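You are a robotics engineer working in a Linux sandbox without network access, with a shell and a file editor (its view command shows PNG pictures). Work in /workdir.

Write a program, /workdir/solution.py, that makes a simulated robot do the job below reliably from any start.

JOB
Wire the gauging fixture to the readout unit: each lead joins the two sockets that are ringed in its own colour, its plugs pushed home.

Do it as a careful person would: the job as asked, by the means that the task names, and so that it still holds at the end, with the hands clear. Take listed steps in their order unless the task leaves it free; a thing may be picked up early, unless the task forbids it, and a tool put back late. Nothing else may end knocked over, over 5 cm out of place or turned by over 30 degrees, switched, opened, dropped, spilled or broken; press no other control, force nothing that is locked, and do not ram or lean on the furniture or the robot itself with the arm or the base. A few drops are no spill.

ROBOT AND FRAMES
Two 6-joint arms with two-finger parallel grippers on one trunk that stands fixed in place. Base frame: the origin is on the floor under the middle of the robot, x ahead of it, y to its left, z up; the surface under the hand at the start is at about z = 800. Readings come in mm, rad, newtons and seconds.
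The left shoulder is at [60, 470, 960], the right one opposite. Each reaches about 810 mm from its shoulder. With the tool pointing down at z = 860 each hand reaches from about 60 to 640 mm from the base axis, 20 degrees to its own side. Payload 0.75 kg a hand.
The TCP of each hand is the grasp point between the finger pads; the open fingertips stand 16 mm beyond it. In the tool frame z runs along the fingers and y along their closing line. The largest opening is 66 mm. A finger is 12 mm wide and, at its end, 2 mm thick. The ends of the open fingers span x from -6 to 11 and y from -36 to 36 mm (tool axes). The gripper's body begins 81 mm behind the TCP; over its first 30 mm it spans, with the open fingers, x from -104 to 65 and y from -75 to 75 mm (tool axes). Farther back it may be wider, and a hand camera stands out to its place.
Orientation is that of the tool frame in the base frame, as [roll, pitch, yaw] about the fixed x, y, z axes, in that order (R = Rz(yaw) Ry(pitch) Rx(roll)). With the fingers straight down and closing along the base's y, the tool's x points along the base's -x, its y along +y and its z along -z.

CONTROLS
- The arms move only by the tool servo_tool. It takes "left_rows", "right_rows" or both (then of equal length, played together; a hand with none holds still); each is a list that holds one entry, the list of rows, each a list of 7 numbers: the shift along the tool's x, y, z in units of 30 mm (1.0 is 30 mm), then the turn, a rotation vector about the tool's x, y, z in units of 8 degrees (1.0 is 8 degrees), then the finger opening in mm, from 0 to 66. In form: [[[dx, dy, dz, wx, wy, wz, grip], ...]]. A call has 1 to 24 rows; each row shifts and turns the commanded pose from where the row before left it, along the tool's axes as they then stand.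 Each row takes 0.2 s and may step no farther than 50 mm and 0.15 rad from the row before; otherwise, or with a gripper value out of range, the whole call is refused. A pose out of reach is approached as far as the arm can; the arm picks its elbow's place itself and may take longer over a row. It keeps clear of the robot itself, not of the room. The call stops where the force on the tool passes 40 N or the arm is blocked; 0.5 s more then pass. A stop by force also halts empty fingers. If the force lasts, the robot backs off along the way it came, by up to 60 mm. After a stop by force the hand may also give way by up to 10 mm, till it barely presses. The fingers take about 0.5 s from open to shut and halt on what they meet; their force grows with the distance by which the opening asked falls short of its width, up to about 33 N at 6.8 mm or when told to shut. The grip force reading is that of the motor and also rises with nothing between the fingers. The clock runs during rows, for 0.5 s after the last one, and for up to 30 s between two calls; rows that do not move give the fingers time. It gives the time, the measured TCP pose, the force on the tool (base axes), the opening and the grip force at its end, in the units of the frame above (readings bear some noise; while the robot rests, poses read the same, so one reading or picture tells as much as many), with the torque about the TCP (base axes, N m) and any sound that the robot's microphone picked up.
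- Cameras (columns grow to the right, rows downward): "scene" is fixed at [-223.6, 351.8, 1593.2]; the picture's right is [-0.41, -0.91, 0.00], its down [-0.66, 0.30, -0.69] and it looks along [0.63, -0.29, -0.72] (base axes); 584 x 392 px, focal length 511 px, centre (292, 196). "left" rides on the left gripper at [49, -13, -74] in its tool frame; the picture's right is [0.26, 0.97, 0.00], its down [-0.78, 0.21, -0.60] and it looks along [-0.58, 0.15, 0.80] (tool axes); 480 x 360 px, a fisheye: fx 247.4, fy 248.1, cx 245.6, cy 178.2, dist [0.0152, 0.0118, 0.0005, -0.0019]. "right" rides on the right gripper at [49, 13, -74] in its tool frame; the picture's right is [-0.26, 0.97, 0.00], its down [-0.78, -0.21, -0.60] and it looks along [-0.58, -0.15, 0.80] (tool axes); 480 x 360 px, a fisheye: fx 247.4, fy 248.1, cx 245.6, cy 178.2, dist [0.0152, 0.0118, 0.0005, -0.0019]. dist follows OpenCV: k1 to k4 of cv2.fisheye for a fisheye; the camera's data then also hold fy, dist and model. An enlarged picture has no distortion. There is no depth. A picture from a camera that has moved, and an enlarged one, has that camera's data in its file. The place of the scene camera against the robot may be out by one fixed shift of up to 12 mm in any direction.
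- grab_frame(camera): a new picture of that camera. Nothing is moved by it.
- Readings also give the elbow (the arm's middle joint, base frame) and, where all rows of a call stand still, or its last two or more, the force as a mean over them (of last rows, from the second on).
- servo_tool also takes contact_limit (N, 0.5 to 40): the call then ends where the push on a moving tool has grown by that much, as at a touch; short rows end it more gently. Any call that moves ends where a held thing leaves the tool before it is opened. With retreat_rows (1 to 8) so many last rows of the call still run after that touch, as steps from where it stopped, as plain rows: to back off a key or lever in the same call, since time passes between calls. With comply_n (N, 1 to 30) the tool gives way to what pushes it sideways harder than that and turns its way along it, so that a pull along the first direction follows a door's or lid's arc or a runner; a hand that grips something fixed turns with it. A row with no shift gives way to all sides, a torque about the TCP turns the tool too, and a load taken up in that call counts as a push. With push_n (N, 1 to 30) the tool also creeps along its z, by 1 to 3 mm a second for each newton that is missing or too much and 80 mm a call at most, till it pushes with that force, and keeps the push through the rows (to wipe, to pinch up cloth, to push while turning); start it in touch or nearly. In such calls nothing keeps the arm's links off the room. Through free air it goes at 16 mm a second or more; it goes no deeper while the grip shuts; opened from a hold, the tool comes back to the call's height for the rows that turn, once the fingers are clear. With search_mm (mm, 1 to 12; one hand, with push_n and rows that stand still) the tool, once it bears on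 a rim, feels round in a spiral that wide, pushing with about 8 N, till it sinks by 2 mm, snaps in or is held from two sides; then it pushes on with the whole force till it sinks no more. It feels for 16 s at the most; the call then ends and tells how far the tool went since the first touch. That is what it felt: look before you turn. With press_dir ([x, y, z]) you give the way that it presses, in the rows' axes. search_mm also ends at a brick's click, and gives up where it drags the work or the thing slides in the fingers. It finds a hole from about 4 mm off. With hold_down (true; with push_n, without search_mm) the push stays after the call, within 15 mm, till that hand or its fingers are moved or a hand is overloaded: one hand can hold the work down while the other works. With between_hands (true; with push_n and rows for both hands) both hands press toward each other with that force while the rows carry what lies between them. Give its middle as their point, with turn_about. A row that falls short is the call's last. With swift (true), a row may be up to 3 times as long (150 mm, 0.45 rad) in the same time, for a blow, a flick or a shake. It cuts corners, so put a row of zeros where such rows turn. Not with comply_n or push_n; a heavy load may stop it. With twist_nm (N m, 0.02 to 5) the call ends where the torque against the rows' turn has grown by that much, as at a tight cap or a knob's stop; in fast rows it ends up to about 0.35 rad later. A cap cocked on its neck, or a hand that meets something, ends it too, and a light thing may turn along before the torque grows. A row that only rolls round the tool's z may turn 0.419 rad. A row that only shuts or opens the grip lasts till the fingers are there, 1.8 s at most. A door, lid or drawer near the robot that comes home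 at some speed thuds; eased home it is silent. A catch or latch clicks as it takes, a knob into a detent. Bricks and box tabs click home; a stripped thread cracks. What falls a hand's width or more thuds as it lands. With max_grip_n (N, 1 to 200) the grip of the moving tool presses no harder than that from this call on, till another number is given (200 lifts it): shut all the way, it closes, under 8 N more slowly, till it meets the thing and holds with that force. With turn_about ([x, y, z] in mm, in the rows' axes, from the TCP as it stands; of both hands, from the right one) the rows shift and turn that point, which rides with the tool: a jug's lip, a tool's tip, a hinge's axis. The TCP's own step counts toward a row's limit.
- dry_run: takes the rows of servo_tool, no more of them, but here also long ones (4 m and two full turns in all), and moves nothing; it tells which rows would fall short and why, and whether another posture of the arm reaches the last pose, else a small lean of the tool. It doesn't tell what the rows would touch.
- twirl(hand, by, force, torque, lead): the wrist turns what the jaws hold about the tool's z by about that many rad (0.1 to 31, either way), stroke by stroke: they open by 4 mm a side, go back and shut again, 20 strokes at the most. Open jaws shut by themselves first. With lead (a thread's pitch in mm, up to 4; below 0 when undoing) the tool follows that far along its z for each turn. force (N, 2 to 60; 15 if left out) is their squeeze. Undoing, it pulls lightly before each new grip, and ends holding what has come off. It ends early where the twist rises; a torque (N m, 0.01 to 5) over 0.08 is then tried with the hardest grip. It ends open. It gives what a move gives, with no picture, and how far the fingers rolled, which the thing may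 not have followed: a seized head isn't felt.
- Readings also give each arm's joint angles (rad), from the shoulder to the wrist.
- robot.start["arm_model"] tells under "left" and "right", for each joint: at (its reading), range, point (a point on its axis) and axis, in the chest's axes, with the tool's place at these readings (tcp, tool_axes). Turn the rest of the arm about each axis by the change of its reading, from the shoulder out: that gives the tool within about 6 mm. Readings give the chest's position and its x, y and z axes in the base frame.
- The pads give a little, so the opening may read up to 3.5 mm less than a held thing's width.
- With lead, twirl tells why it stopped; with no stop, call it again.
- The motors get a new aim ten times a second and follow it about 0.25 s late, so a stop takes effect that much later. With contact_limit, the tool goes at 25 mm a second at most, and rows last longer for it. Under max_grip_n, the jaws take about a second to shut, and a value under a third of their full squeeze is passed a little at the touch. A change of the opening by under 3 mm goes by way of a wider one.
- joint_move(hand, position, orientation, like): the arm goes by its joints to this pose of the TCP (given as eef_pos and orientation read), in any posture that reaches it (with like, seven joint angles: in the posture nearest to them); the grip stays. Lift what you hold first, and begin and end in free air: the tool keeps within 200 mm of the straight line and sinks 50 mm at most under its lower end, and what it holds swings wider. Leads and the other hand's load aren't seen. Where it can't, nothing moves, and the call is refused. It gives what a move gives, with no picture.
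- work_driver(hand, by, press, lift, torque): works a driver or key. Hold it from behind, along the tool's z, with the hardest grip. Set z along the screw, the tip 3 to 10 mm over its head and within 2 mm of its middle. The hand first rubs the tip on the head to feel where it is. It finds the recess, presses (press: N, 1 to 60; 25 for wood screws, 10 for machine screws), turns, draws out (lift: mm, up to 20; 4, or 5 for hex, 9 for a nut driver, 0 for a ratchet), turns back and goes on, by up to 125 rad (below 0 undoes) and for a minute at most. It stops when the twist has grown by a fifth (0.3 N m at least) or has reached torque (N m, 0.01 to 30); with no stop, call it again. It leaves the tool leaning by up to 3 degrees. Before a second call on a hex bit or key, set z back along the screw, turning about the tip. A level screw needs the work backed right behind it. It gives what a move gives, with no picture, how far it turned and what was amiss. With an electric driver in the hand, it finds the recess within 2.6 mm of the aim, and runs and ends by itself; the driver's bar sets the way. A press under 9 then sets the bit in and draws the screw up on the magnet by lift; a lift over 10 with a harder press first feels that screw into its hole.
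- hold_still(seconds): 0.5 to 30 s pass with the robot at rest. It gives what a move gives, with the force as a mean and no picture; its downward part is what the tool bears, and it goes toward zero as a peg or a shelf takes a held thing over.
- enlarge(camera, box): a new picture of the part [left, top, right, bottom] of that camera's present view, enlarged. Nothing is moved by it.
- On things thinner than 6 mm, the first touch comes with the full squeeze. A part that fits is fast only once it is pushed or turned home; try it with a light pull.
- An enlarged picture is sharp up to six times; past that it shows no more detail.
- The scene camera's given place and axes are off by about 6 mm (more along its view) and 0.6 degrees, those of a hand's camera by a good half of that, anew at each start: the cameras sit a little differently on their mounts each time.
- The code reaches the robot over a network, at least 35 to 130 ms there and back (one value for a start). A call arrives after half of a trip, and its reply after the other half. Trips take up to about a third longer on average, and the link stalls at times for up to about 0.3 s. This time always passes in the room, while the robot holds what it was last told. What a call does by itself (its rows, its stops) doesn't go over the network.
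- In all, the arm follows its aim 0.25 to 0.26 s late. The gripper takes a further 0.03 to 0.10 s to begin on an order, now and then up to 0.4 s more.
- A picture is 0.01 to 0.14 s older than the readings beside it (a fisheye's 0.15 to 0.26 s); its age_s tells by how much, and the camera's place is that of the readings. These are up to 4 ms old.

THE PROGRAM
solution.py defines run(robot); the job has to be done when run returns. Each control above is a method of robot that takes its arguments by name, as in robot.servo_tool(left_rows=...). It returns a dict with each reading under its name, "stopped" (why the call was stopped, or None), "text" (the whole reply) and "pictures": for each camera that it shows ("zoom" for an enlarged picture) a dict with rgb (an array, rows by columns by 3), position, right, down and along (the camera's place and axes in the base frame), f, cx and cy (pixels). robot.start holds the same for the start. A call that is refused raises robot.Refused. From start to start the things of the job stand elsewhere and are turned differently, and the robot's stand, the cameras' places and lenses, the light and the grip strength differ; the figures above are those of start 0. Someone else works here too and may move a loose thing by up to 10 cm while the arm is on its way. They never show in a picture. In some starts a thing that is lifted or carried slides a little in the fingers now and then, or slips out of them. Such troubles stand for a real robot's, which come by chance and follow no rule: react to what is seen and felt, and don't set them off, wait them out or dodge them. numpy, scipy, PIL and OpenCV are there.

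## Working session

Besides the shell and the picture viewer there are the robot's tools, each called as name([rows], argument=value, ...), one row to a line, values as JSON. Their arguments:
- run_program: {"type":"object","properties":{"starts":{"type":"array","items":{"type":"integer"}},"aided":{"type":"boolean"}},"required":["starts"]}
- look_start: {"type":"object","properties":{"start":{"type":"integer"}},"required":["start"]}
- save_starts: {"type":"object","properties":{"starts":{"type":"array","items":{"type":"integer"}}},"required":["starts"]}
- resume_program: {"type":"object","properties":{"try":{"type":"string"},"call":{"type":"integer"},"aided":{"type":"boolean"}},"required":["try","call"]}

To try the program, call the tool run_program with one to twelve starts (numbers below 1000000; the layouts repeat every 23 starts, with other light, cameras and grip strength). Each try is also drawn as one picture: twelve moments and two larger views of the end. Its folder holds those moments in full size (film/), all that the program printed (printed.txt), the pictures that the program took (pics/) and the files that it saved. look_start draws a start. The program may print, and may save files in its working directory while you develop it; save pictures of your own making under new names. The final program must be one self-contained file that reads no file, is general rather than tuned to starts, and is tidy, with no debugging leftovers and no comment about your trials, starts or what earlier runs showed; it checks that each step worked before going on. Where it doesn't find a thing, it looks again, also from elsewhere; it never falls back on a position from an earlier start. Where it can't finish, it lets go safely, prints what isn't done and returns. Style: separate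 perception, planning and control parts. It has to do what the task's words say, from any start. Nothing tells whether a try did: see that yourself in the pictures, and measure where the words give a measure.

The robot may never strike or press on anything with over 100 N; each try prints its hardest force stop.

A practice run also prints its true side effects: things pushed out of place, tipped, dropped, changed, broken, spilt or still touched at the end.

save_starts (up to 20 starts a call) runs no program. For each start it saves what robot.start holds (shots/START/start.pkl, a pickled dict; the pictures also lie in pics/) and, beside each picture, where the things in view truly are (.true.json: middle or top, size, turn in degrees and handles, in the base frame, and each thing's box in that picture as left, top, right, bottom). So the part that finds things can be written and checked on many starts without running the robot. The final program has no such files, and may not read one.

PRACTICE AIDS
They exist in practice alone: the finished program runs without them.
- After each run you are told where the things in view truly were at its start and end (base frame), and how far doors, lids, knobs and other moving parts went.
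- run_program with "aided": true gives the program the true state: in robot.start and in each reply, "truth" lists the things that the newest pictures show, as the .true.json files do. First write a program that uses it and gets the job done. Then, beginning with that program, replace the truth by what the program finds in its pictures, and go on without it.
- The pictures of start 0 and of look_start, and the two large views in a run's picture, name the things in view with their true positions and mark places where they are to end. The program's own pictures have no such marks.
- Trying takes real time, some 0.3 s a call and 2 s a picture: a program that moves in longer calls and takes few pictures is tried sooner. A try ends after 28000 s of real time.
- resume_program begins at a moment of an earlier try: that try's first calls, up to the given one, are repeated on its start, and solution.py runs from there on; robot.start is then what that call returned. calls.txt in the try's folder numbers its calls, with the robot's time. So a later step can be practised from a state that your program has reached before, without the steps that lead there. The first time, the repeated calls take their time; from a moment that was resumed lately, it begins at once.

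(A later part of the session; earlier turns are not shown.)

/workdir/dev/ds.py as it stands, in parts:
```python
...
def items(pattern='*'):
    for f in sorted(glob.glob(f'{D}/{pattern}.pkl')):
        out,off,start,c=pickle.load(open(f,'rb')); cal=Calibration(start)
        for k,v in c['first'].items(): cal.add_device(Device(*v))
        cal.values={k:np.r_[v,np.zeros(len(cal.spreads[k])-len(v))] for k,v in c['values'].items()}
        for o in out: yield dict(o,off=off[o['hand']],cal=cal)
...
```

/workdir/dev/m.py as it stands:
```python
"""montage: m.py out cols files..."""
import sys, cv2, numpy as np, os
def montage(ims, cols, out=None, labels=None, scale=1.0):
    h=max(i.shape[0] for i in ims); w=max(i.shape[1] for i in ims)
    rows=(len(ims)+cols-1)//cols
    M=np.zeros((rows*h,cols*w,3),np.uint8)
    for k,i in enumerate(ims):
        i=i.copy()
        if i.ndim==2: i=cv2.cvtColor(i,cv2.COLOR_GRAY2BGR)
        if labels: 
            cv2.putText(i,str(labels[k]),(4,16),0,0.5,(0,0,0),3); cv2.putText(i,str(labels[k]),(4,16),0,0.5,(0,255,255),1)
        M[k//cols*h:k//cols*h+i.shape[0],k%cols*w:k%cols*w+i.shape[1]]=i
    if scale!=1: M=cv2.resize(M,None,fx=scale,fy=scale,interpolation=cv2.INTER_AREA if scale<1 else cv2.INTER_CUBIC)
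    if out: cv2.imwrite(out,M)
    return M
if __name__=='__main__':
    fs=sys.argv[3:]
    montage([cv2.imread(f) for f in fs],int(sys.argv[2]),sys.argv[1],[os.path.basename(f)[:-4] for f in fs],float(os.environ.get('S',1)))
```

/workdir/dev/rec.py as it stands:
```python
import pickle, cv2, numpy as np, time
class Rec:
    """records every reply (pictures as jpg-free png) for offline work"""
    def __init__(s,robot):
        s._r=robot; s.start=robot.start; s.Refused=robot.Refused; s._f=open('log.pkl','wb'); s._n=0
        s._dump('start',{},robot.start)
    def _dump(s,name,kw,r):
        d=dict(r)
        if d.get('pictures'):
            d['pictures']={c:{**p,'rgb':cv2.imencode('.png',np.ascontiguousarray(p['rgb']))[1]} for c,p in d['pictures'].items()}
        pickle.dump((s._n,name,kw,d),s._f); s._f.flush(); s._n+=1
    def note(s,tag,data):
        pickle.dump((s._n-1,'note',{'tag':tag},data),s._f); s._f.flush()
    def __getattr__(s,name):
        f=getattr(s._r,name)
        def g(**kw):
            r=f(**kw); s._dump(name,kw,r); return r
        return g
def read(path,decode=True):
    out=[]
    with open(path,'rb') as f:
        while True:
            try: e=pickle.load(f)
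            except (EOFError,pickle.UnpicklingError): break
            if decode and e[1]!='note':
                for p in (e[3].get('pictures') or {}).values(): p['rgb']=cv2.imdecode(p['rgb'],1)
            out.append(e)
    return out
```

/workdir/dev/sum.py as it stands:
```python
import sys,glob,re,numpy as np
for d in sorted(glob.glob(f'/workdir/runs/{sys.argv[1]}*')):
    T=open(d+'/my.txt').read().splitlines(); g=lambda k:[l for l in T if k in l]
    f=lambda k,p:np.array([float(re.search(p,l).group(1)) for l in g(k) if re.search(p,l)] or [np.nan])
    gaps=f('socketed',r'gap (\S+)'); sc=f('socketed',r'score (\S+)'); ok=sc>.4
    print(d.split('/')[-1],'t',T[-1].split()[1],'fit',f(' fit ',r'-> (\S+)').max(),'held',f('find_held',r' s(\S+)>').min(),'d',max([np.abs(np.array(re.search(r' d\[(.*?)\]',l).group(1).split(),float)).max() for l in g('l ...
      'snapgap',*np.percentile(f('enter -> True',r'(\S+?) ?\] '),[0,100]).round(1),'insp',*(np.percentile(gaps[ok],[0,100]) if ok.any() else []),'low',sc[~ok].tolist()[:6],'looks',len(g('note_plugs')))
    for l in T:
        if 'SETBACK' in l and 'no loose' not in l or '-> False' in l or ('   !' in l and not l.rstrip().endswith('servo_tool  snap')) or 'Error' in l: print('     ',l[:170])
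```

run_program(starts=[705,495,590,487,704])

```text
start 705: the program ran to its end; ended at 488 s after 259 calls; force stops 0; side effects: none; picture: runs/041_start705/film.png
truly, at the start (base frame, mm): green lead middle [320.0, 129.0, 802.0]; green plug middle [321.0, 378.0, 806.0], turned -1.0 degrees; green plug middle [311.0, -120.0, 806.0], turned 179.0 degrees; red lead middle [338.0, 56.0, 803.0]; red plug middle [336.0, 300.0, 806.0], turned 0.0 degrees; red plug middle [333.0, -188.0, 806.0], turned 180.0 degrees; blue lead middle [375.0, 70.0, 803.0]; blue plug middle [371.0, 319.0, 806.0], turned 0.0 degrees; blue plug middle [371.0, -179.0, 806.0], turned 180.0 degrees; yellow lead middle [416.0, 64.0, 803.0]; yellow plug middle [407.0, 308.0, 806.0], turned 1.0 degrees; yellow plug middle [417.0, -180.0, 806.0], turned -179.0 degrees; drill bush middle [384.0, -290.0, 815.0], turned -90.0 degrees; drill bush middle [420.0, -290.0, 815.0], turned -90.0 degrees; drill bush middle [384.0, -326.0, 815.0], turned -90.0 degrees; drill bush middle [456.0, -290.0, 815.0], turned -90.0 degrees
truly, at the end (base frame, mm): green lead middle [414.0, 36.0, 847.0]; green plug middle [478.0, 185.0, 881.0], turned 17.0 degrees; green plug middle [427.0, -125.0, 830.0], turned -94.0 degrees; red lead middle [412.0, 86.0, 859.0]; red plug middle [479.0, 264.0, 882.0], turned -36.0 degrees; red plug middle [428.0, -85.0, 830.0], turned -92.0 degrees; blue lead middle [443.0, 29.0, 862.0]; blue plug middle [478.0, 144.0, 882.0], turned -39.0 degrees; blue plug middle [428.0, -45.0, 830.0], turned -85.0 degrees; yellow lead middle [445.0, 80.0, 869.0]; yellow plug middle [479.0, 224.0, 882.0], turned -9.0 degrees; yellow plug middle [428.0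, -5.0, 831.0], turned 77.0 degrees; shaft blank middle [324.0, -530.0, 819.0], turned 90.0 degrees; bush plate middle [388.0, -530.0, 806.0], turned -88.0 degrees; drill bush middle [384.0, -326.0, 815.0], turned -90.0 degrees; thumb nut middle [323.0, -330.0, 807.0], turned -90.0 degrees
truly, parts that move: dial needle turns from 0 (shut) to 576 (open) degrees: -0.1 at the start, -0.1 to -0.1 on the way, -0.1 at the end; dial arm turns from 0 (shut) to 100 (open) degrees: -0 at the start, -0 to -0 on the way, -0 at the end; dial plunger slides from 0 (shut) to 8 (open) mm: -0 at the start, -0 to -0 on the way, -0 at the end
All four leads are connected.

start 495: the program ran to its end; ended at 513 s after 256 calls; force stops 0; side effects: none; picture: runs/041_start495/film.png
truly, at the start (base frame, mm): green lead middle [304.0, -31.0, 802.0]; green plug middle [295.0, 218.0, 806.0], turned 1.0 degrees; green plug middle [305.0, -279.0, 806.0], turned -179.0 degrees; red lead middle [342.0, -18.0, 803.0]; red plug middle [335.0, 226.0, 806.0], turned 1.0 degrees; red plug middle [341.0, -261.0, 806.0], turned -179.0 degrees; blue lead middle [362.0, -128.0, 803.0]; blue plug middle [376.0, 121.0, 806.0], turned -4.0 degrees; blue plug middle [340.0, -375.0, 806.0], turned 176.0 degrees; yellow lead middle [395.0, -48.0, 803.0]; yellow plug middle [406.0, 196.0, 806.0], turned -4.0 degrees; yellow plug middle [376.0, -290.0, 806.0], turned 176.0 degrees; dial arm middle [638.0, 166.0, 925.0], turned to -0.0 degrees (shut 0.0, open 100.0); drill bush middle [384.0, -390.0, 815.0], turned -90.0 degrees; drill bush middle [420.0, -390.0, 815.0], turned -90.0 degrees; drill bush middle [384.0, -426.0, 815.0], turned -90.0 degrees
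truly, at the end (base frame, mm): green lead middle [392.0, -69.0, 857.0]; green plug middle [478.0, 84.0, 882.0], turned -70.0 degrees; green plug middle [428.0, -225.0, 830.0], turned -86.0 degrees; red lead middle [415.0, -10.0, 874.0]; red plug middle [478.0, 165.0, 881.0], turned -58.0 degrees; red plug middle [428.0, -185.0, 830.0], turned -90.0 degrees; blue lead middle [409.0, -81.0, 852.0]; blue plug middle [478.0, 44.0, 881.0], turned 124.0 degrees; blue plug middle [428.0, -145.0, 830.0], turned -84.0 degrees; yellow lead middle [416.0, -11.0, 862.0]; yellow plug middle [478.0, 124.0, 881.0], turned -131.0 degrees; yellow plug middle [428.0, -105.0, 830.0], turned -86.0 degrees; drill bush middle [384.0, -426.0, 815.0], turned -90.0 degrees; thumb nut middle [323.0, -430.0, 807.0], turned -90.0 degrees; drill bush middle [420.0, -426.0, 815.0], turned -90.0 degrees; drill bush middle [384.0, -390.0, 815.0], turned -90.0 degrees
truly, parts that move: dial arm turns from 0 (shut) to 100 (open) degrees: -0 at the start, -0 to -0 on the way, -0 at the end; dial needle turns from 0 (shut) to 576 (open) degrees: -0.1 at the start, -0.1 to -0.1 on the way, -0.1 at the end; dial plunger slides from 0 (shut) to 8 (open) mm: -0 at the start, -0 to -0 on the way, -0 at the end
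All four leads are connected.

start 590: the program ran to its end; ended at 498 s after 261 calls; force stops 0; side effects: none; picture: runs/041_start590/film.png
truly, at the start (base frame, mm): green lead middle [320.0, 129.0, 802.0]; green plug middle [322.0, 378.0, 806.0], turned -1.0 degrees; green plug middle [311.0, -120.0, 806.0], turned 179.0 degrees; red lead middle [338.0, 56.0, 803.0]; red plug middle [336.0, 299.0, 806.0], turned 0.0 degrees; red plug middle [333.0, -188.0, 806.0], turned 180.0 degrees; blue lead middle [375.0, 70.0, 803.0]; blue plug middle [371.0, 319.0, 806.0], turned 0.0 degrees; blue plug middle [371.0, -179.0, 806.0], turned 180.0 degrees; yellow lead middle [416.0, 64.0, 803.0]; yellow plug middle [407.0, 308.0, 806.0], turned 1.0 degrees; yellow plug middle [417.0, -180.0, 806.0], turned -179.0 degrees; drill bush middle [384.0, -290.0, 815.0], turned -90.0 degrees; drill bush middle [420.0, -290.0, 815.0], turned -90.0 degrees; drill bush middle [456.0, -290.0, 815.0], turned -90.0 degrees; drill bush middle [384.0, -326.0, 815.0], turned -90.0 degrees
truly, at the end (base frame, mm): green lead middle [411.0, 36.0, 848.0]; green plug middle [478.0, 185.0, 881.0], turned 18.0 degrees; green plug middle [428.0, -125.0, 830.0], turned -91.0 degrees; red lead middle [408.0, 83.0, 859.0]; red plug middle [478.0, 263.0, 882.0], turned -33.0 degrees; red plug middle [428.0, -85.0, 830.0], turned -91.0 degrees; blue lead middle [438.0, 30.0, 859.0]; blue plug middle [479.0, 144.0, 882.0], turned -10.0 degrees; blue plug middle [428.0, -45.0, 830.0], turned -88.0 degrees; yellow lead middle [452.0, 87.0, 875.0]; yellow plug middle [479.0, 224.0, 882.0], turned 23.0 degrees; yellow plug middle [428.0, -5.0, 830.0], turned 90.0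 degrees; shaft blank middle [324.0, -530.0, 819.0], turned 90.0 degrees; bush plate middle [388.0, -530.0, 806.0], turned -89.0 degrees; drill bush middle [384.0, -326.0, 815.0], turned -90.0 degrees; thumb nut middle [323.0, -330.0, 807.0], turned -90.0 degrees
truly, parts that move: dial arm turns from 0 (shut) to 100 (open) degrees: -0 at the start, -0 to -0 on the way, -0 at the end; dial needle turns from 0 (shut) to 576 (open) degrees: -0.1 at the start, -0.1 to -0.1 on the way, -0.1 at the end; dial plunger slides from 0 (shut) to 8 (open) mm: -0 at the start, -0 to -0 on the way, -0 at the end
All four leads are connected.

start 487: the program ran to its end; ended at 616 s after 293 calls; force stops 0; side effects: none; picture: runs/041_start487/film.png
truly, at the start (base frame, mm): green lead middle [363.0, 123.0, 802.0]; green plug middle [362.0, 372.0, 806.0], turned -1.0 degrees; green plug middle [356.0, -125.0, 806.0], turned 179.0 degrees; red lead middle [398.0, 226.0, 797.0]; red plug middle [474.0, 444.0, 807.0], turned -8.0 degrees; red plug middle [296.0, 93.0, 701.0], turned 137.0 degrees; blue lead middle [409.0, 97.0, 802.0]; blue plug middle [408.0, 342.0, 806.0], turned -6.0 degrees; blue plug middle [419.0, -147.0, 806.0], turned 177.0 degrees; yellow lead middle [403.0, 37.0, 805.0]; yellow plug middle [383.0, 269.0, 807.0], turned 15.0 degrees; yellow plug middle [364.0, -202.0, 806.0], turned 170.0 degrees; drill bush middle [434.0, -240.0, 815.0], turned -90.0 degrees; thumb nut middle [373.0, -280.0, 807.0], turned -90.0 degrees; drill bush middle [470.0, -240.0, 815.0], turned -90.0 degrees; drill bush middle [434.0, -276.0, 815.0], turned -90.0 degrees
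truly, at the end (base frame, mm): green lead middle [470.0, 85.0, 863.0]; green plug middle [528.0, 235.0, 881.0], turned 21.0 degrees; green plug middle [478.0, -75.0, 830.0], turned -89.0 degrees; red lead middle [450.0, 148.0, 856.0]; red plug middle [528.0, 315.0, 881.0], turned 12.0 degrees; red plug middle [478.0, -35.0, 830.0], turned -89.0 degrees; blue lead middle [466.0, 112.0, 844.0]; blue plug middle [528.0, 195.0, 881.0], turned -65.0 degrees; blue plug middle [478.0, 5.0, 831.0], turned -80.0 degrees; yellow lead middle [450.0, 152.0, 836.0]; yellow plug middle [528.0, 275.0, 881.0], turned 29.0 degrees; yellow plug middle [478.0, 45.0, 830.0], turned -91.0 degrees; shaft blank middle [374.0, -480.0, 819.0], turned 90.0 degrees; bush plate middle [438.0, -480.0, 806.0], turned -88.0 degrees; vee block middle [432.0, -685.0, 815.0], turned -12.0 degrees; thumb nut middle [373.0, -280.0, 807.0], turned -90.0 degrees
truly, parts that move: dial needle turns from 0 (shut) to 576 (open) degrees: -0.1 at the start, -0.1 to -0.1 on the way, -0.1 at the end; dial plunger slides from 0 (shut) to 8 (open) mm: -0 at the start, -0 to -0 on the way, -0 at the end; dial arm turns from 0 (shut) to 100 (open) degrees: -0 at the start, -0 to -0 on the way, -0 at the end; right bench drawer slides from 0 (shut) to 340 (open) mm: 0 at the start, 0 to 0 on the way, 0 at the end
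All four leads are connected.

start 704: the program ran to its end; ended at 483 s after 244 calls; force stops 0; side effects: none; picture: runs/041_start704/film.png
truly, at the start (base frame, mm): green lead middle [304.0, -51.0, 802.0]; green plug middle [295.0, 198.0, 806.0], turned 1.0 degrees; green plug middle [305.0, -299.0, 806.0], turned -179.0 degrees; red lead middle [345.0, -30.0, 803.0]; red plug middle [342.0, 214.0, 806.0], turned 0.0 degrees; red plug middle [342.0, -274.0, 806.0], turned 180.0 degrees; blue lead middle [375.0, -30.0, 803.0]; blue plug middle [371.0, 219.0, 806.0], turned 0.0 degrees; blue plug middle [371.0, -279.0, 806.0], turned 180.0 degrees; yellow lead middle [415.0, -28.0, 803.0]; yellow plug middle [409.0, 216.0, 806.0], turned 1.0 degrees; yellow plug middle [413.0, -272.0, 806.0], turned -180.0 degrees; drill bush middle [384.0, -390.0, 815.0], turned -90.0 degrees; drill bush middle [420.0, -390.0, 815.0], turned -90.0 degrees; drill bush middle [456.0, -390.0, 815.0], turned -90.0 degrees; drill bush middle [384.0, -426.0, 815.0], turned -90.0 degrees
truly, at the end (base frame, mm): green lead middle [415.0, -66.0, 853.0]; green plug middle [478.0, 85.0, 881.0], turned -54.0 degrees; green plug middle [428.0, -225.0, 830.0], turned -95.0 degrees; red lead middle [409.0, -12.0, 855.0]; red plug middle [479.0, 164.0, 882.0], turned -55.0 degrees; red plug middle [427.0, -184.0, 830.0], turned -99.0 degrees; blue lead middle [440.0, -68.0, 861.0]; blue plug middle [478.0, 44.0, 882.0], turned -67.0 degrees; blue plug middle [428.0, -145.0, 830.0], turned -89.0 degrees; yellow lead middle [448.0, -8.0, 874.0]; yellow plug middle [478.0, 124.0, 882.0], turned -2.0 degrees; yellow plug middle [428.0, -105.0, 831.0],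 turned 76.0 degrees; drill bush middle [384.0, -426.0, 815.0], turned -90.0 degrees; thumb nut middle [323.0, -430.0, 807.0], turned -90.0 degrees; drill bush middle [420.0, -426.0, 815.0], turned -90.0 degrees; drill bush middle [384.0, -390.0, 815.0], turned -90.0 degrees
truly, parts that move: dial needle turns from 0 (shut) to 576 (open) degrees: -0.1 at the start, -0.1 to -0.1 on the way, -0.1 at the end; dial plunger slides from 0 (shut) to 8 (open) mm: -0 at the start, -0 to -0 on the way, -0 at the end; dial arm turns from 0 (shut) to 100 (open) degrees: -0 at the start, -0 to -0 on the way, -0 at the end
All four leads are connected.
```

```bash
cd /workdir; python dev/sum.py 04 | cut -c1-180; for r in 041_start705 041_start590 041_start704; do echo == $r; grep "press ->\|enter ->" runs/$r/my.txt | awk '/press/{printf "%s:%s%s ", $6,$5,($0~/snap/?"*":"")} /enter/{sub(/.*enter -> /,""); print " | " $0}'; done; grep -h socketed runs/041_start705/my.txt | cut -c1-70
```

```text
040_start1009 t 472.9 fit 0.31 held 0.89 d 1.2 snapgap 0.5 1.4 insp 0.0 0.3 low [] looks 18
041_start487 t 615.6 fit 0.38 held 0.82 d 1.0 snapgap -2.6 -1.3 insp 0.2 0.7 low [] looks 35
041_start495 t 513.2 fit 0.45 held 0.88 d 1.3 snapgap -5.2 1.2 insp -0.2 1.0 low [] looks 19
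041_start590 t 497.9 fit 0.25 held 0.82 d 1.2 snapgap -1.5 1.2 insp 0.1 0.9 low [] looks 16
      207 391.9 push 18.00 -> False [-2.2 -3.1  2.1]  w11.6
041_start704 t 483.2 fit 0.31 held 0.82 d 4.1 snapgap 0.3 1.4 insp 0.0 1.0 low [] looks 16
041_start705 t 488.4 fit 0.25 held 0.84 d 1.0 snapgap -3.2 1.6 insp 0.1 1.6 low [] looks 17
      153 294.9 push 15.00 -> False [-1.3  0.8  2.2]  w11.5
== 041_start705
F11.0:2.37 F12.0:3.18* F13.0:1.51* F15.0:-0.01*  | True [-1.8  1.9  0.6] snap w11.3
F11.0:2.76 F12.0:3.75* F13.0:1.01* F15.0:0.09*  | True [-1.8  0.8  0.4] snap w11.5
F11.0:2.52 F12.0:3.31* F13.0:1.24* F15.0:0.11*  | True [-2.5  0.9  0.3] snap w11.5
F11.0:1.10 F12.0:1.29 F13.0:0.19 F15.0:2.33 F11.0:0.20 F12.0:0.55*  | True [-1.5  1.   1.6] snap w11.5
F11.0:5.37* F12.0:0.88*  | True [-1.2  1.3 -3.2] snap w11.5
F11.0:1.69 F12.0:0.55 F13.0:0.51 F15.0:1.55 F18.0:1.00* F21.0:0.11*  | True [-0.9 -2.1 -0.2] snap w11.5
F11.0:5.00* F12.0:0.17*  | True [-0.   0.7  0. ] snap w11.5
F11.0:4.17* F12.0:0.19*  | True [-0.8  1.4  0.3] snap w11.5
== 041_start590
F11.0:1.81 F12.0:3.04* F13.0:1.30* F15.0:0.20*  | True [-1.2  0.7  1.1] snap w11.3
F11.0:1.63 F12.0:4.06* F13.0:0.33*  | True [-2.1  0.8  0.9] snap w11.6
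F11.0:1.80 F12.0:1.92 F13.0:2.33* F15.0:0.20*  | True [-1.9  1.4  1.2] snap w11.6
F11.0:2.25 F12.0:3.01 F13.0:1.42* F15.0:0.23*  | True [-2.1  0.7  1.2] snap w11.6
F11.0:4.85* F12.0:0.26*  | True [-1.6  1.3  0.7] snap w11.6
F11.0:1.35 F12.0:0.90 F13.0:0.10 F15.0:0.18 F18.0:0.72 F11.0:4.49* F12.0:0.08*  | True [-2.   0.7 -1.5] snap w11.6
F11.0:5.83* F12.0:0.12*  | True [-0.4  0.6  0.5] snap w11.6
F11.0:2.21 F12.0:0.65 F13.0:2.82* F15.0:0.30*  | True [-2.5 -0.7  0.8] snap w11.6
== 041_start704
F11.0:2.34 F12.0:2.94* F13.0:0.97* F15.0:0.30*  | True [-2.1  2.1  0.7] snap w11.8
F11.0:0.99 F12.0:2.94* F13.0:1.58* F15.0:0.19*  | True [-2.1  1.2  0.9] snap w11.8
F11.0:1.09 F12.0:2.84* F13.0:0.89* F15.0:0.20*  | True [-1.5  2.5  1.2] snap w11.8
F11.0:1.70 F12.0:2.12 F13.0:2.63* F15.0:0.18*  | True [-1.8  0.9  1.4] snap w11.8
F11.0:5.15* F12.0:0.08*  | True [-2.   1.   0.4] snap w11.8
F11.0:4.83* F12.0:0.04*  | True [-1.7  1.1  0.3] snap w11.8
F11.0:4.89* F12.0:0.26*  | True [-1.8  0.5  0.4] snap w11.8
F11.0:4.22* F12.0:0.17*  | True [-1.5  0.9  0.3] snap w11.8
255 473.3    socketed blue gap 0.9 score 0.82
255 473.3    socketed green gap 0.1 score 0.67
255 473.3    socketed red gap 0.7 score 0.80
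255 473.3    socketed yellow gap 1.4 score 0.85
258 483.1    socketed blue gap 0.2 score 0.89
258 483.1    socketed green gap 1.6 score 0.90
258 483.1    socketed red gap 0.4 score 0.89
258 483.1    socketed yellow gap 0.2 score 0.72
```

```bash
cd /workdir; a=$(ls runs/041_start704/pics/*zoom.png | tail -2); b=$(ls runs/041_start705/pics/*zoom.png | tail -2); S=1.4 python dev/m.py view/a.png 2 $a $b; awk '$1>=150 && $1<=245' runs/041_start704/my.txt | grep "line_up\|enter\|connect" | cut -c1-150
```

```text
152 307.2 enter -> True [-1.8  0.9  1.4] snap w11.8
154 309.8 connect readout green -> None 
170 343.1 line_up -> <I <b [20.1  0.2 20.2] h0 p26 s0.82> d[-0.1  0.6  0. ] side[-0.21, 0.98, 0.0]> 
176 351.1 enter -> True [-2.   1.   0.4] snap w11.8
178 354.1 connect fixture blue -> None 
189 378.1 line_up -> <I <g [18.2  0.2 20.5] h0 p26 s0.98> d[-0.4  0.7  0. ] side[-0.41, 0.91, 0.0]> 
196 386.8 enter -> True [-1.7  1.1  0.3] snap w11.8
198 390.2 connect fixture green -> None 
210 414.0 line_up -> <I <y [18.5  0.3 22.1] h0 p30 s0.96> d[-0.2  0.3  0. ] side[-0.21, 0.98, 0.0]> 
216 421.5 enter -> True [-1.8  0.5  0.4] snap w11.8
218 424.5 connect fixture yellow -> None 
228 445.9 line_up -> <I <r [18.2  0.  20.7] h-0 p29 s0.98> d[-0.4  0.2  0. ] side[-0.41, 0.91, 0.0]> 
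235 457.2 enter -> True [-1.5  0.9  0.3] snap w11.8
237 460.6 connect fixture red -> None 
```

View /workdir/view/a.png

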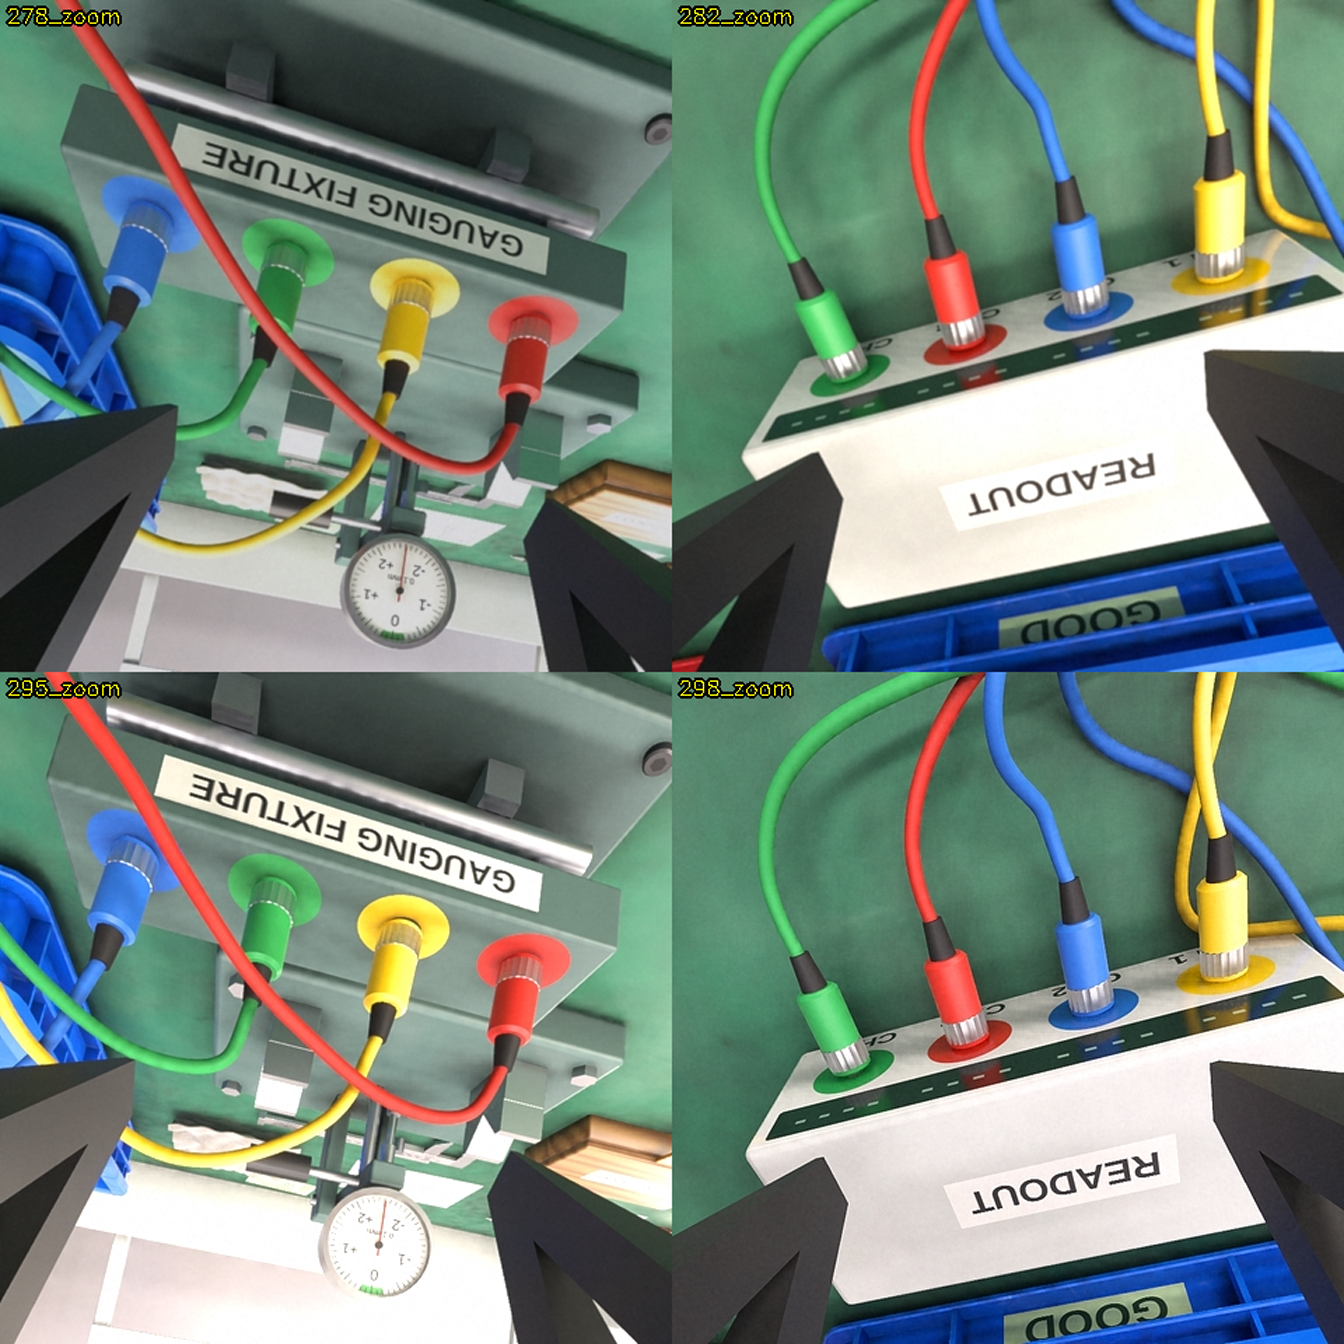

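```bash
cd /workdir; awk '$1>=205 && $1<=226' runs/041_start705/my.txt | grep "line_up\|enter\|connect\|press" | cut -c1-150; cat > solution.py <<'EOF'
import sys; sys.path.insert(0,'/workdir/dev')
from rec import read
import numpy as np, cv2
RUN,FIRST,LAST,COL='041_start704',234,237,'red'
def run(robot):
    L={e[0]:e for e in read(f'/workdir/runs/{RUN}/log.pkl',decode=False)}
    def tell(tag):
        r=robot.enlarge(camera='left',box=[190,110,330,250])
        for t in r.get('truth',[]):
            if t['name']==COL+' plug' and t['centre'][2]>860: print(tag,{k:v for k,v in t.items() if k!='name'})
    tell('pressed')
    for n in range(FIRST+1,LAST+1):
        r=getattr(robot,L[n][1])(**L[n][2]); print(r['left_eef_pos'],r['left_orientation'],r['left_force'],r['left_width']); tell(n)
EOF
```

```text
205 385.4 press -> 0.55 F12.0 [-0.  -2.1  2.9]  w11.5[-5.4  3.1 19.7]
206 386.6 press -> 0.51 F13.0 [-0.4 -2.2  2.4]  w11.5[ 0.3  1.3 17.4]
207 387.5 press -> 1.55 F15.0 [-0.6 -1.7  0.8]  w11.5[ 4.3 -0.7 18.5]
208 388.7 press -> 1.00 F18.0 [-0.6 -2.2 -0.2] snap w11.5[-3.4  2.3 27.1]
209 389.9 press -> 0.11 F21.0 [-0.5 -2.  -0.3] snap w11.5[-0.4  0.9 29.6]
210 391.0 enter -> True [-0.9 -2.1 -0.2] snap w11.5
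212 393.6 connect fixture yellow -> None 
222 414.5 line_up -> <I <g [18.6  0.6 21.9] h2 p29 s0.94> d[0.4 0.5 0. ] side[-0.99, -0.11, 0.0]> 
225 418.8 press -> 5.00 F11.0 [0.1 0.8 0.1] snap w11.5[-3.7  4.2 12.9]
226 419.9 press -> 0.17 F12.0 [ 0.1  0.7 -0.1] snap w11.5[-7.1  4.7 18. ]
```

resume_program(try="041_start704", call=234, aided=true)

```text
start 704: the program ran to its end; ended at 461 s after 7 calls; force stops 0; side effects: none; picture: runs/042_start704/film.png
truly, at the start (base frame, mm): green lead middle [304.0, -51.0, 802.0]; green plug middle [295.0, 198.0, 806.0], turned 1.0 degrees; green plug middle [305.0, -299.0, 806.0], turned -179.0 degrees; red lead middle [345.0, -30.0, 803.0]; red plug middle [342.0, 214.0, 806.0], turned 0.0 degrees; red plug middle [342.0, -274.0, 806.0], turned 180.0 degrees; blue lead middle [375.0, -30.0, 803.0]; blue plug middle [371.0, 219.0, 806.0], turned 0.0 degrees; blue plug middle [371.0, -279.0, 806.0], turned 180.0 degrees; yellow lead middle [415.0, -28.0, 803.0]; yellow plug middle [409.0, 216.0, 806.0], turned 1.0 degrees; yellow plug middle [413.0, -272.0, 806.0], turned -180.0 degrees; drill bush middle [384.0, -390.0, 815.0], turned -90.0 degrees; drill bush middle [420.0, -390.0, 815.0], turned -90.0 degrees; drill bush middle [456.0, -390.0, 815.0], turned -90.0 degrees; drill bush middle [384.0, -426.0, 815.0], turned -90.0 degrees
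truly, at the end (base frame, mm): green lead middle [415.0, -66.0, 853.0]; green plug middle [478.0, 85.0, 881.0], turned -54.0 degrees; green plug middle [428.0, -225.0, 830.0], turned -95.0 degrees; red lead middle [409.0, -12.0, 855.0]; red plug middle [479.0, 164.0, 882.0], turned -55.0 degrees; red plug middle [427.0, -184.0, 830.0], turned -99.0 degrees; blue lead middle [440.0, -68.0, 861.0]; blue plug middle [478.0, 44.0, 882.0], turned -67.0 degrees; blue plug middle [428.0, -145.0, 830.0], turned -89.0 degrees; yellow lead middle [448.0, -8.0, 874.0]; yellow plug middle [478.0, 124.0, 882.0], turned -2.0 degrees; yellow plug middle [428.0, -105.0, 831.0], turned 76.0 degrees; dial plunger middle [625.0, 170.0, 874.0], slid to -0.0 (shut 0.0, open 8.0); dial arm middle [638.0, 166.0, 925.0], turned to -0.0 degrees (shut 0.0, open 100.0); 8 mm GO ring gauge middle [585.0, 365.0, 805.0], turned -103.0 degrees; drill bush middle [384.0, -426.0, 815.0], turned -90.0 degrees
truly, parts that move: dial plunger slides from 0 (shut) to 8 (open) mm: -0 at the start, -0 to -0 on the way, -0 at the end; dial arm turns from 0 (shut) to 100 (open) degrees: -0 at the start, -0 to -0 on the way, -0 at the end; right bench drawer slides from 0 (shut) to 340 (open) mm: 0 at the start, 0 to 0 on the way, 0 at the end
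pressed {'centre': [479.0, 164.0, 881.0], 'size': [13.0, 13.0, 46.0], 'yaw': -55.0, 'tilt': 4, 'foot_top_z': [858.0, 905.0]}
[466.6, 165.1, 889.8] [3.135, 1.028, 1.93] [-7.6, 5.7, 4.4] 11.8
235 {'centre': [479.0, 164.0, 882.0], 'size': [13.0, 13.0, 46.0], 'yaw': -55.0, 'tilt': 4, 'foot_top_z': [858.0, 905.0]}
[466.2, 165.3, 889.5] [3.134, 1.026, 1.927] [0.6, 0.3, -0.9] 21.7
236 {'centre': [479.0, 164.0, 882.0], 'size': [13.0, 13.0, 46.0], 'yaw': -55.0, 'tilt': 3, 'foot_top_z': [858.0, 905.0]}
[456.8, 191.7, 917.4] [3.138, 1.032, 1.935] [5.2, -1.9, -4.5] 21.7
237 {'centre': [479.0, 164.0, 882.0], 'size': [13.0, 13.0, 46.0], 'yaw': -55.0, 'tilt': 3, 'foot_top_z': [858.0, 905.0]}
```

```bash
cd /workdir && ls && ls dev src && wc -l src/* && cat dev/ed.py && cat dev/build.py
```

```text
dev
pics
runs
shots
solution.py
src
start0
view
dev:
24_plugs_old.py
24_plugs_v2.py
__pycache__
ba0.py
ba1.py
ba2.py
build.py
cal1.py
cal2.py
calls.py
common.py
cov.py
ds
ds.py
e1.py
e2.py
e3.py
e4.py
e5.py
ed.py
fallback.py
fm.py
fs.py
fs2.py
fs3.py
fs4.py
ih.py
ik.py
ins.py
kin0.py
kind.py
lagdata.py
lib.py
m.py
mont.py
moved.py
mr.py
patches.py
pl1.py
pl2.py
pl3.py
pl4.py
pl5.py
pl6.py
plan.py
plot.py
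prof.py
rec.py
replay.py
res.py
sum.py
t1.py
t2.py
t3.py
t4.py
t5.py
tr0.py
tr1.py
tr2.py
trace.py
v3
v4
v5
v6

src:
10_geometry.py
20_picture.py
22_sockets.py
24_plugs.py
30_calibration.py
40_planning.py
50_control.py
60_job.py
  235 src/10_geometry.py
  138 src/20_picture.py
  145 src/22_sockets.py
  330 src/24_plugs.py
  138 src/30_calibration.py
  355 src/40_planning.py
  283 src/50_control.py
  362 src/60_job.py
 1986 total
def sub(path,a,b):
    path='/workdir/src/'+path; s=open(path).read(); assert s.count(a)==1,(path,a,s.count(a)); open(path,'w').write(s.replace(a,b))
def span(path,a,b,new):
    path='/workdir/src/'+path; s=open(path).read(); i=s.index(a); j=s.index(b,i) if b else len(s); open(path,'w').write(s[:i]+new+s[j:])
import glob,sys
src=''.join(open(f).read() for f in sorted(glob.glob('/workdir/src/[0-9]*.py')))
open('/workdir/dev/lib.py','w').write(src)
if len(sys.argv)>1:
    open('/workdir/solution.py','w').write(src.rstrip()+'\n' if sys.argv[1]=='final' else src+'\n\n'+open(sys.argv[1]).read().replace('DROP=0','DROP='+(sys.argv[2:]+['0'])[0]))
```

```bash
cd /workdir && cat src/50_control.py
```

```text
# ======================================================================================
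# Control
# ======================================================================================

class Setback(Exception):
    """A step did not work."""


class Arm:
    """Moves one soft arm accurately and takes pictures with its camera.

    A joint comes to rest short of its command: it sags under weight and sticks by friction.
    Each command therefore leads by the expected lag, and by the spring of any force to exert.
    """

    ROW_SHIFT, ROW_TURN, ROW_COUNT = 30.0, np.radians(8), 24
    STIFFNESS = np.array([105, 215, 200, 48, 80, 10]) * 1e3
    FRICTION = np.array([3.5, 4.5, 7.5, 2.5, 1.5, 4.0]) * 1e-3
    FRICTION_PER_SAG = np.array([0, 0.46, 0, 0, 0, 0])
    ELBOW_WEIGHT, WRIST_WEIGHT, HAND_WEIGHT = 6.0, 2.8, 3.3
    FINE_JOINTS = ([3, 4], [2, 3, 4], [0, 3, 4], [0, 2, 3, 4], [0, 1, 2, 3, 4, 5])

    def __init__(self, rig, hand):
        self.rig, self.hand, self.chain = rig, hand, rig.calibration.chains[hand]
        self.opening = min(self.width, MAX_OPENING)
        self.held, self.taken_from = None, None   # a plug in the tool frame; the pose that gripped it
        self.bias, self.spring = np.zeros(6), np.zeros(6)
        self.command, self.command_known = self.joints + self.lag(self.joints, 0), False

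    @property
    def width(self):
        return self.rig.reply[self.hand + "_width"]

    @property
    def joints(self):
        rough = np.array(self.rig.reply[self.hand + "_joint angles"])[Chain.JOINTS]
        return self.chain.solve(read_pose(self.rig.reply, self.hand), rough)[0]

    @property
    def pose(self):
        return self.rig.calibration.tool_pose(self.hand, self.joints)

    def lag(self, joints, ways):
        """How far the command must lead joints that arrive going these ways (-1, 0 or 1)."""
        pose, axes, points = self.chain.links(joints)
        weights = ((self.ELBOW_WEIGHT, points[2], 2), (self.WRIST_WEIGHT, points[4], 3),
                   (self.HAND_WEIGHT, pose[:3, 3], 5))
        sag = sum(weight * np.cross(axes, place - points)[:, 2] * (np.arange(6) < bearers)
                  for weight, place, bearers in weights) / self.STIFFNESS
        return sag + self.bias + ways * (self.FRICTION + self.FRICTION_PER_SAG * np.abs(sag))

    def play(self, commands, step=45.0, rest=2, **options):
        """Commands a series of joint angles; tells why it was stopped, if it was."""
        path = [self.command]
        for command in commands:
            path += list(subdivide(self.chain, path[-1], command, step, 0.14))
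        path += [path[-1]] * rest
        poses = [self.chain.pose(q) for q in path]
        steps = [inverse(a) @ b for a, b in zip(poses, poses[1:])]
        rows = [[*(s[:3, 3] / self.ROW_SHIFT), *(rotvec(s[:3, :3]) / self.ROW_TURN), self.opening]
                for s in steps]
        for first in range(0, len(rows), self.ROW_COUNT):
            part = np.array(rows[first:first + self.ROW_COUNT])
            stopped = self.rig.call("servo_tool", **{self.hand + "_rows": [part.tolist()]}, **options)
            if stopped:
                self.command, self.command_known = self.joints + self.lag(self.joints, 0), False
                self.spring = np.zeros(6)
                return stopped
            self.command = path[first + len(part)]
        return None

    def follow(self, path, step=45.0, force=None, **options):
        """Follows a path of joint angles, freely or exerting a force on what the tool touches."""
        before = last = self.joints
        lead, ways, commands = self.command - self.spring - before, np.zeros(6), []
        self.spring = np.zeros(6)
        if force is not None:
            self.spring = self.chain.jacobian(path[-1])[1][:3].T @ force / self.STIFFNESS
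        for joints in path:
            moves = np.abs(joints - last) > 1e-3
            ways, last = np.where(moves, np.sign(joints - last), ways), np.where(moves, joints, last)
            commands.append(joints + np.where(ways, self.lag(joints, ways), lead) + self.spring)
        stopped = self.play(commands, step, **options)
        if not stopped and force is None:
            trust = np.clip(np.abs(path[-1] - before) / 0.01, 0, 1) * 0.5
            self.bias = np.clip(self.bias + trust * np.clip(path[-1] - self.joints, -0.012, 0.012), -0.04, 0.04)
        return stopped

    def through(self, poses, step=25.0, **options):
        return self.follow(self.rig.calibration.path_through(self.hand, self.joints, poses), step, **options)

    def glide(self, goal, step=25.0, **options):
        """Goes along a straight line."""
        return self.through(between(self.pose, goal, 20.0, 0.1), step, **options)

    def anchor(self):
        """Makes the robot's command the same as the one reckoned with here, in free air."""
        if not self.command_known:
            pose = self.chain.pose(self.command)
            self.command_known = not self.rig.call(
                "joint_move", hand=self.hand, position=pose[:3, 3].tolist(),
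                orientation=Rotation.from_matrix(pose[:3, :3]).as_euler("xyz").tolist(),
                like=np.insert(self.command, 2, 0).tolist())

    def travel(self, goal, opening=None, step=45.0, margin=25.0):
        """Goes round the obstacles to the given joint angles."""
        if goal is None:
            raise Setback("a place is out of reach")
        self.opening = self.opening if opening is None else opening
        room = max(self.opening, round(self.width))
        stopped = self.follow(self.rig.planner.route(self.hand, self.joints, goal, room, margin), step)
        if stopped:
            raise Setback(f"a move was stopped: {stopped}")
        self.command_known &= norm(self.chain.pose(goal)[:3, 3] - self.chain.pose(self.joints)[:3, 3]) < 8
        self.anchor()

    def settle(self, goal, point, weights, tolerance=1.0, tries=4, force=None):
        """Brings a point of the tool to its goal, with the joints that stick least.

        `weights` is a matrix that scales the point's error by how much each direction matters.
        """
        for attempt in range(tries + 1):
            pose, jacobian = self.pose, self.chain.jacobian(self.joints)[1]
            error = np.r_[weights @ (apply(goal, point) - apply(pose, point)),
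                          20 * rotvec(goal[:3, :3] @ pose[:3, :3].T)]
            if norm(error) <= tolerance or attempt == tries:
                return norm(error)
            lever = np.cross(jacobian[3:].T, pose[:3, :3] @ point).T
            slopes = np.vstack([weights @ (jacobian[:3] + lever), 20 * jacobian[3:]])
            for free in self.FINE_JOINTS:
                change = np.zeros(6)
                change[free] = np.linalg.lstsq(slopes[:, free], error, rcond=None)[0]
                if norm(slopes @ change - error) < 0.7 * tolerance:
                    break
            if self.follow([self.joints + change], force=force, rest=1):
                return np.inf

    def grip(self, opening):
        self.opening = float(opening)
        return self.play([], rest=3)

    def look(self, at=None, radius=None):
        """The camera's whole view, or an enlarged one of the surroundings of a point."""
        calibration = self.rig.calibration
        if at is None:
            reply = self.rig.robot.grab_frame(camera=self.hand)
        else:
            lens = Picture(self.rig.robot.start["pictures"][self.hand],
                           calibration.camera_pose(self.hand, self.joints))
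            reply = self.rig.robot.enlarge(camera=self.hand, box=lens.box_around(at, radius))
        shot = next(iter(reply["pictures"].values()))
        tool = stated_pose(shot) @ inverse(calibration.stated_mounts[self.hand])
        joints = self.chain.solve(tool, self.joints)[0]
        picture = Picture(shot, calibration.camera_pose(self.hand, joints), self.hand, joints)
        picture.hide_fingers(calibration.tool_pose(self.hand, joints), self.width)
        return picture

    def close_on(self, grasp):
        """Brings the open fingers to a grasp and shuts them on the plug there."""
        self.opening = grasp.opening
        stopped = self.glide(grasp.pose, rest=1)
        if stopped or self.settle(grasp.pose, FINGERTIP, np.diag([0.4, 0.4, 1]), tries=2) > 3:
            raise Setback("the fingers did not get beside the plug")
        self.grip(0)
        self.taken_from = grasp.pose
        if not self.holds_plug:
            raise Setback(f"the fingers closed to {self.width:.1f} mm, which is not a plug")

    def take(self, grasp, plug):
        """Goes down from over a plug, grips and lifts it."""
        self.opening = grasp.opening
        if self.glide(shifted(grasp.pose, 12 * UP), rest=1):
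            raise Setback("something is in the way of the fingers")
        self.close_on(grasp)
        self.held = plug.moved(inverse(self.pose))
        if self.glide(shifted(self.pose, HOVER * UP - 25 * plug.axis), rest=0) or not self.holds_plug:
            raise Setback("the plug slipped out as it was lifted")

    @property
    def holds_plug(self):
        return self.opening == 0 and 9.5 < self.width < 2 * PLUG_RADIUS + 0.3

    def let_go(self):
        """Opens the fingers and draws them back along their length."""
        self.held = None
        if self.opening < RELEASE and self.width < RELEASE - 3:
            self.grip(RELEASE)
        way = unit(UP * 0.3 - self.pose[:3, 2])
        self.glide(shifted(self.pose, 40 * way), rest=0)


class Insertion:
    """Brings a held plug's pin into a socket by touch, and pushes the plug home."""

    FEEL_FORCE, PUSH_FORCES = 7.0, (11.0, 12.0, 13.0, 15.0, 18.0, 21.0, 24.0)

    # Each round: the radius to feel in, how deep the pin must then seem, the hardest push without a snap.
    ROUNDS = ((0, 1.5, 15.0), (0, 1.0, 18.0), (2.0, 0.0, 18.0), (3.2, -2.0, 21.0))

    def __init__(self, arm, socket, inward, side):
        self.arm, self.held, self.socket, self.inward, self.side = arm, arm.held, socket, inward, side

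    def pose(self, gap):
        return plugging_pose(self.held, self.inward, self.socket, self.side, gap)

    @property
    def gap(self):
        return (self.socket - apply(self.arm.pose, self.held.face)) @ self.inward

    def press(self, start, force):
        """Pushes on by a short step, in line with the pose `start`; tells how far the plug went."""
        before, depth = self.gap, (self.arm.pose - start)[:3, 3] @ self.inward
        self.arm.glide(shifted(start, (depth + 2) * self.inward), 5, force=force * self.inward, rest=1)
        return before - self.gap

    def push(self, limit):
        """Pushes ever harder till the plug has snapped in and goes no farther; tells whether it has."""
        arm, heard = self.arm, self.arm.rig.heard
        self.press(arm.pose, self.PUSH_FORCES[0])
        start = arm.pose
        for force in self.PUSH_FORCES[1:]:
            halted = self.press(start, force) < 0.7 or self.gap < -2
            skidded = norm(np.cross((arm.pose - start)[:3, 3], self.inward)) > 3
            if skidded or (halted if heard("snap") else force >= limit):
                break
        arm.glide(arm.pose, force=np.zeros(3), rest=1)
        return heard("snap") and not heard("pop")

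    def enter(self):
        """Sets the pin on the socket and feels round in small circles till a push takes the plug home."""
        arm, pin, force = self.arm, self.held.at(PIN_LENGTH), self.FEEL_FORCE * self.inward
        sideways = np.eye(3) - np.outer(self.inward, self.inward)
        if arm.glide(self.pose(PIN_LENGTH + 3.5)) or self.gap > PIN_LENGTH + 10:
            return False
        arm.settle(self.pose(PIN_LENGTH + 2.5), pin, 0.3 * np.eye(3) + 0.7 * sideways, tries=2)
        touching, aim = self.pose(PIN_LENGTH), np.zeros(3)
        for radius, depth, limit in self.ROUNDS:
            arm.rig.sounds = ""
            turns = np.arange(9 if radius else 0) * np.pi / 4
            circle = [aim + radius * rot(turn * self.inward) @ self.side for turn in turns]
            if arm.through([shifted(touching, shift) for shift in circle + [aim]], 5, force=force, rest=1):
                return False
            aim += 0.5 * sideways @ (apply(touching, pin) - apply(arm.pose, pin))
            if self.gap < PIN_LENGTH - depth and self.push(limit):
                return True
        return False

    def withdraw(self):
        self.arm.glide(shifted(self.arm.pose, -22 * self.inward), 6, force=np.zeros(3), rest=0)


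class Rig:
    """The robot with its latest readings, its calibration, its planner and its arms."""

    def __init__(self, robot):
        self.robot, self.reply, self.sounds = robot, robot.start, ""
        self.calibration = Calibration(robot.start)
        self.planner = Planner(self.calibration)
        self.arms = {hand: Arm(self, hand) for hand in HANDS}

    def call(self, control, **arguments):
        """Uses one of the robot's controls; tells why it was stopped or refused, if it was."""
        try:
            self.reply = getattr(self.robot, control)(**arguments)
        except self.robot.Refused as refusal:
            return f"refused ({refusal})"
        self.sounds += str(self.reply.get("heard", ""))
        return self.reply["stopped"] or ("out of reach" if "out of reach" in self.reply["text"] else None)

    def heard(self, sound):
        return sound in self.sounds

    def park(self, hand):
        arm = self.arms[hand]
        if np.abs(arm.joints - Planner.PARKED).max() > 0.15:
            arm.travel(Planner.PARKED, margin=60)

    def arm(self, hand):
        """One arm, with the other out of its way."""
        self.park(other_of(HANDS, hand))
        return self.arms[hand]
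```

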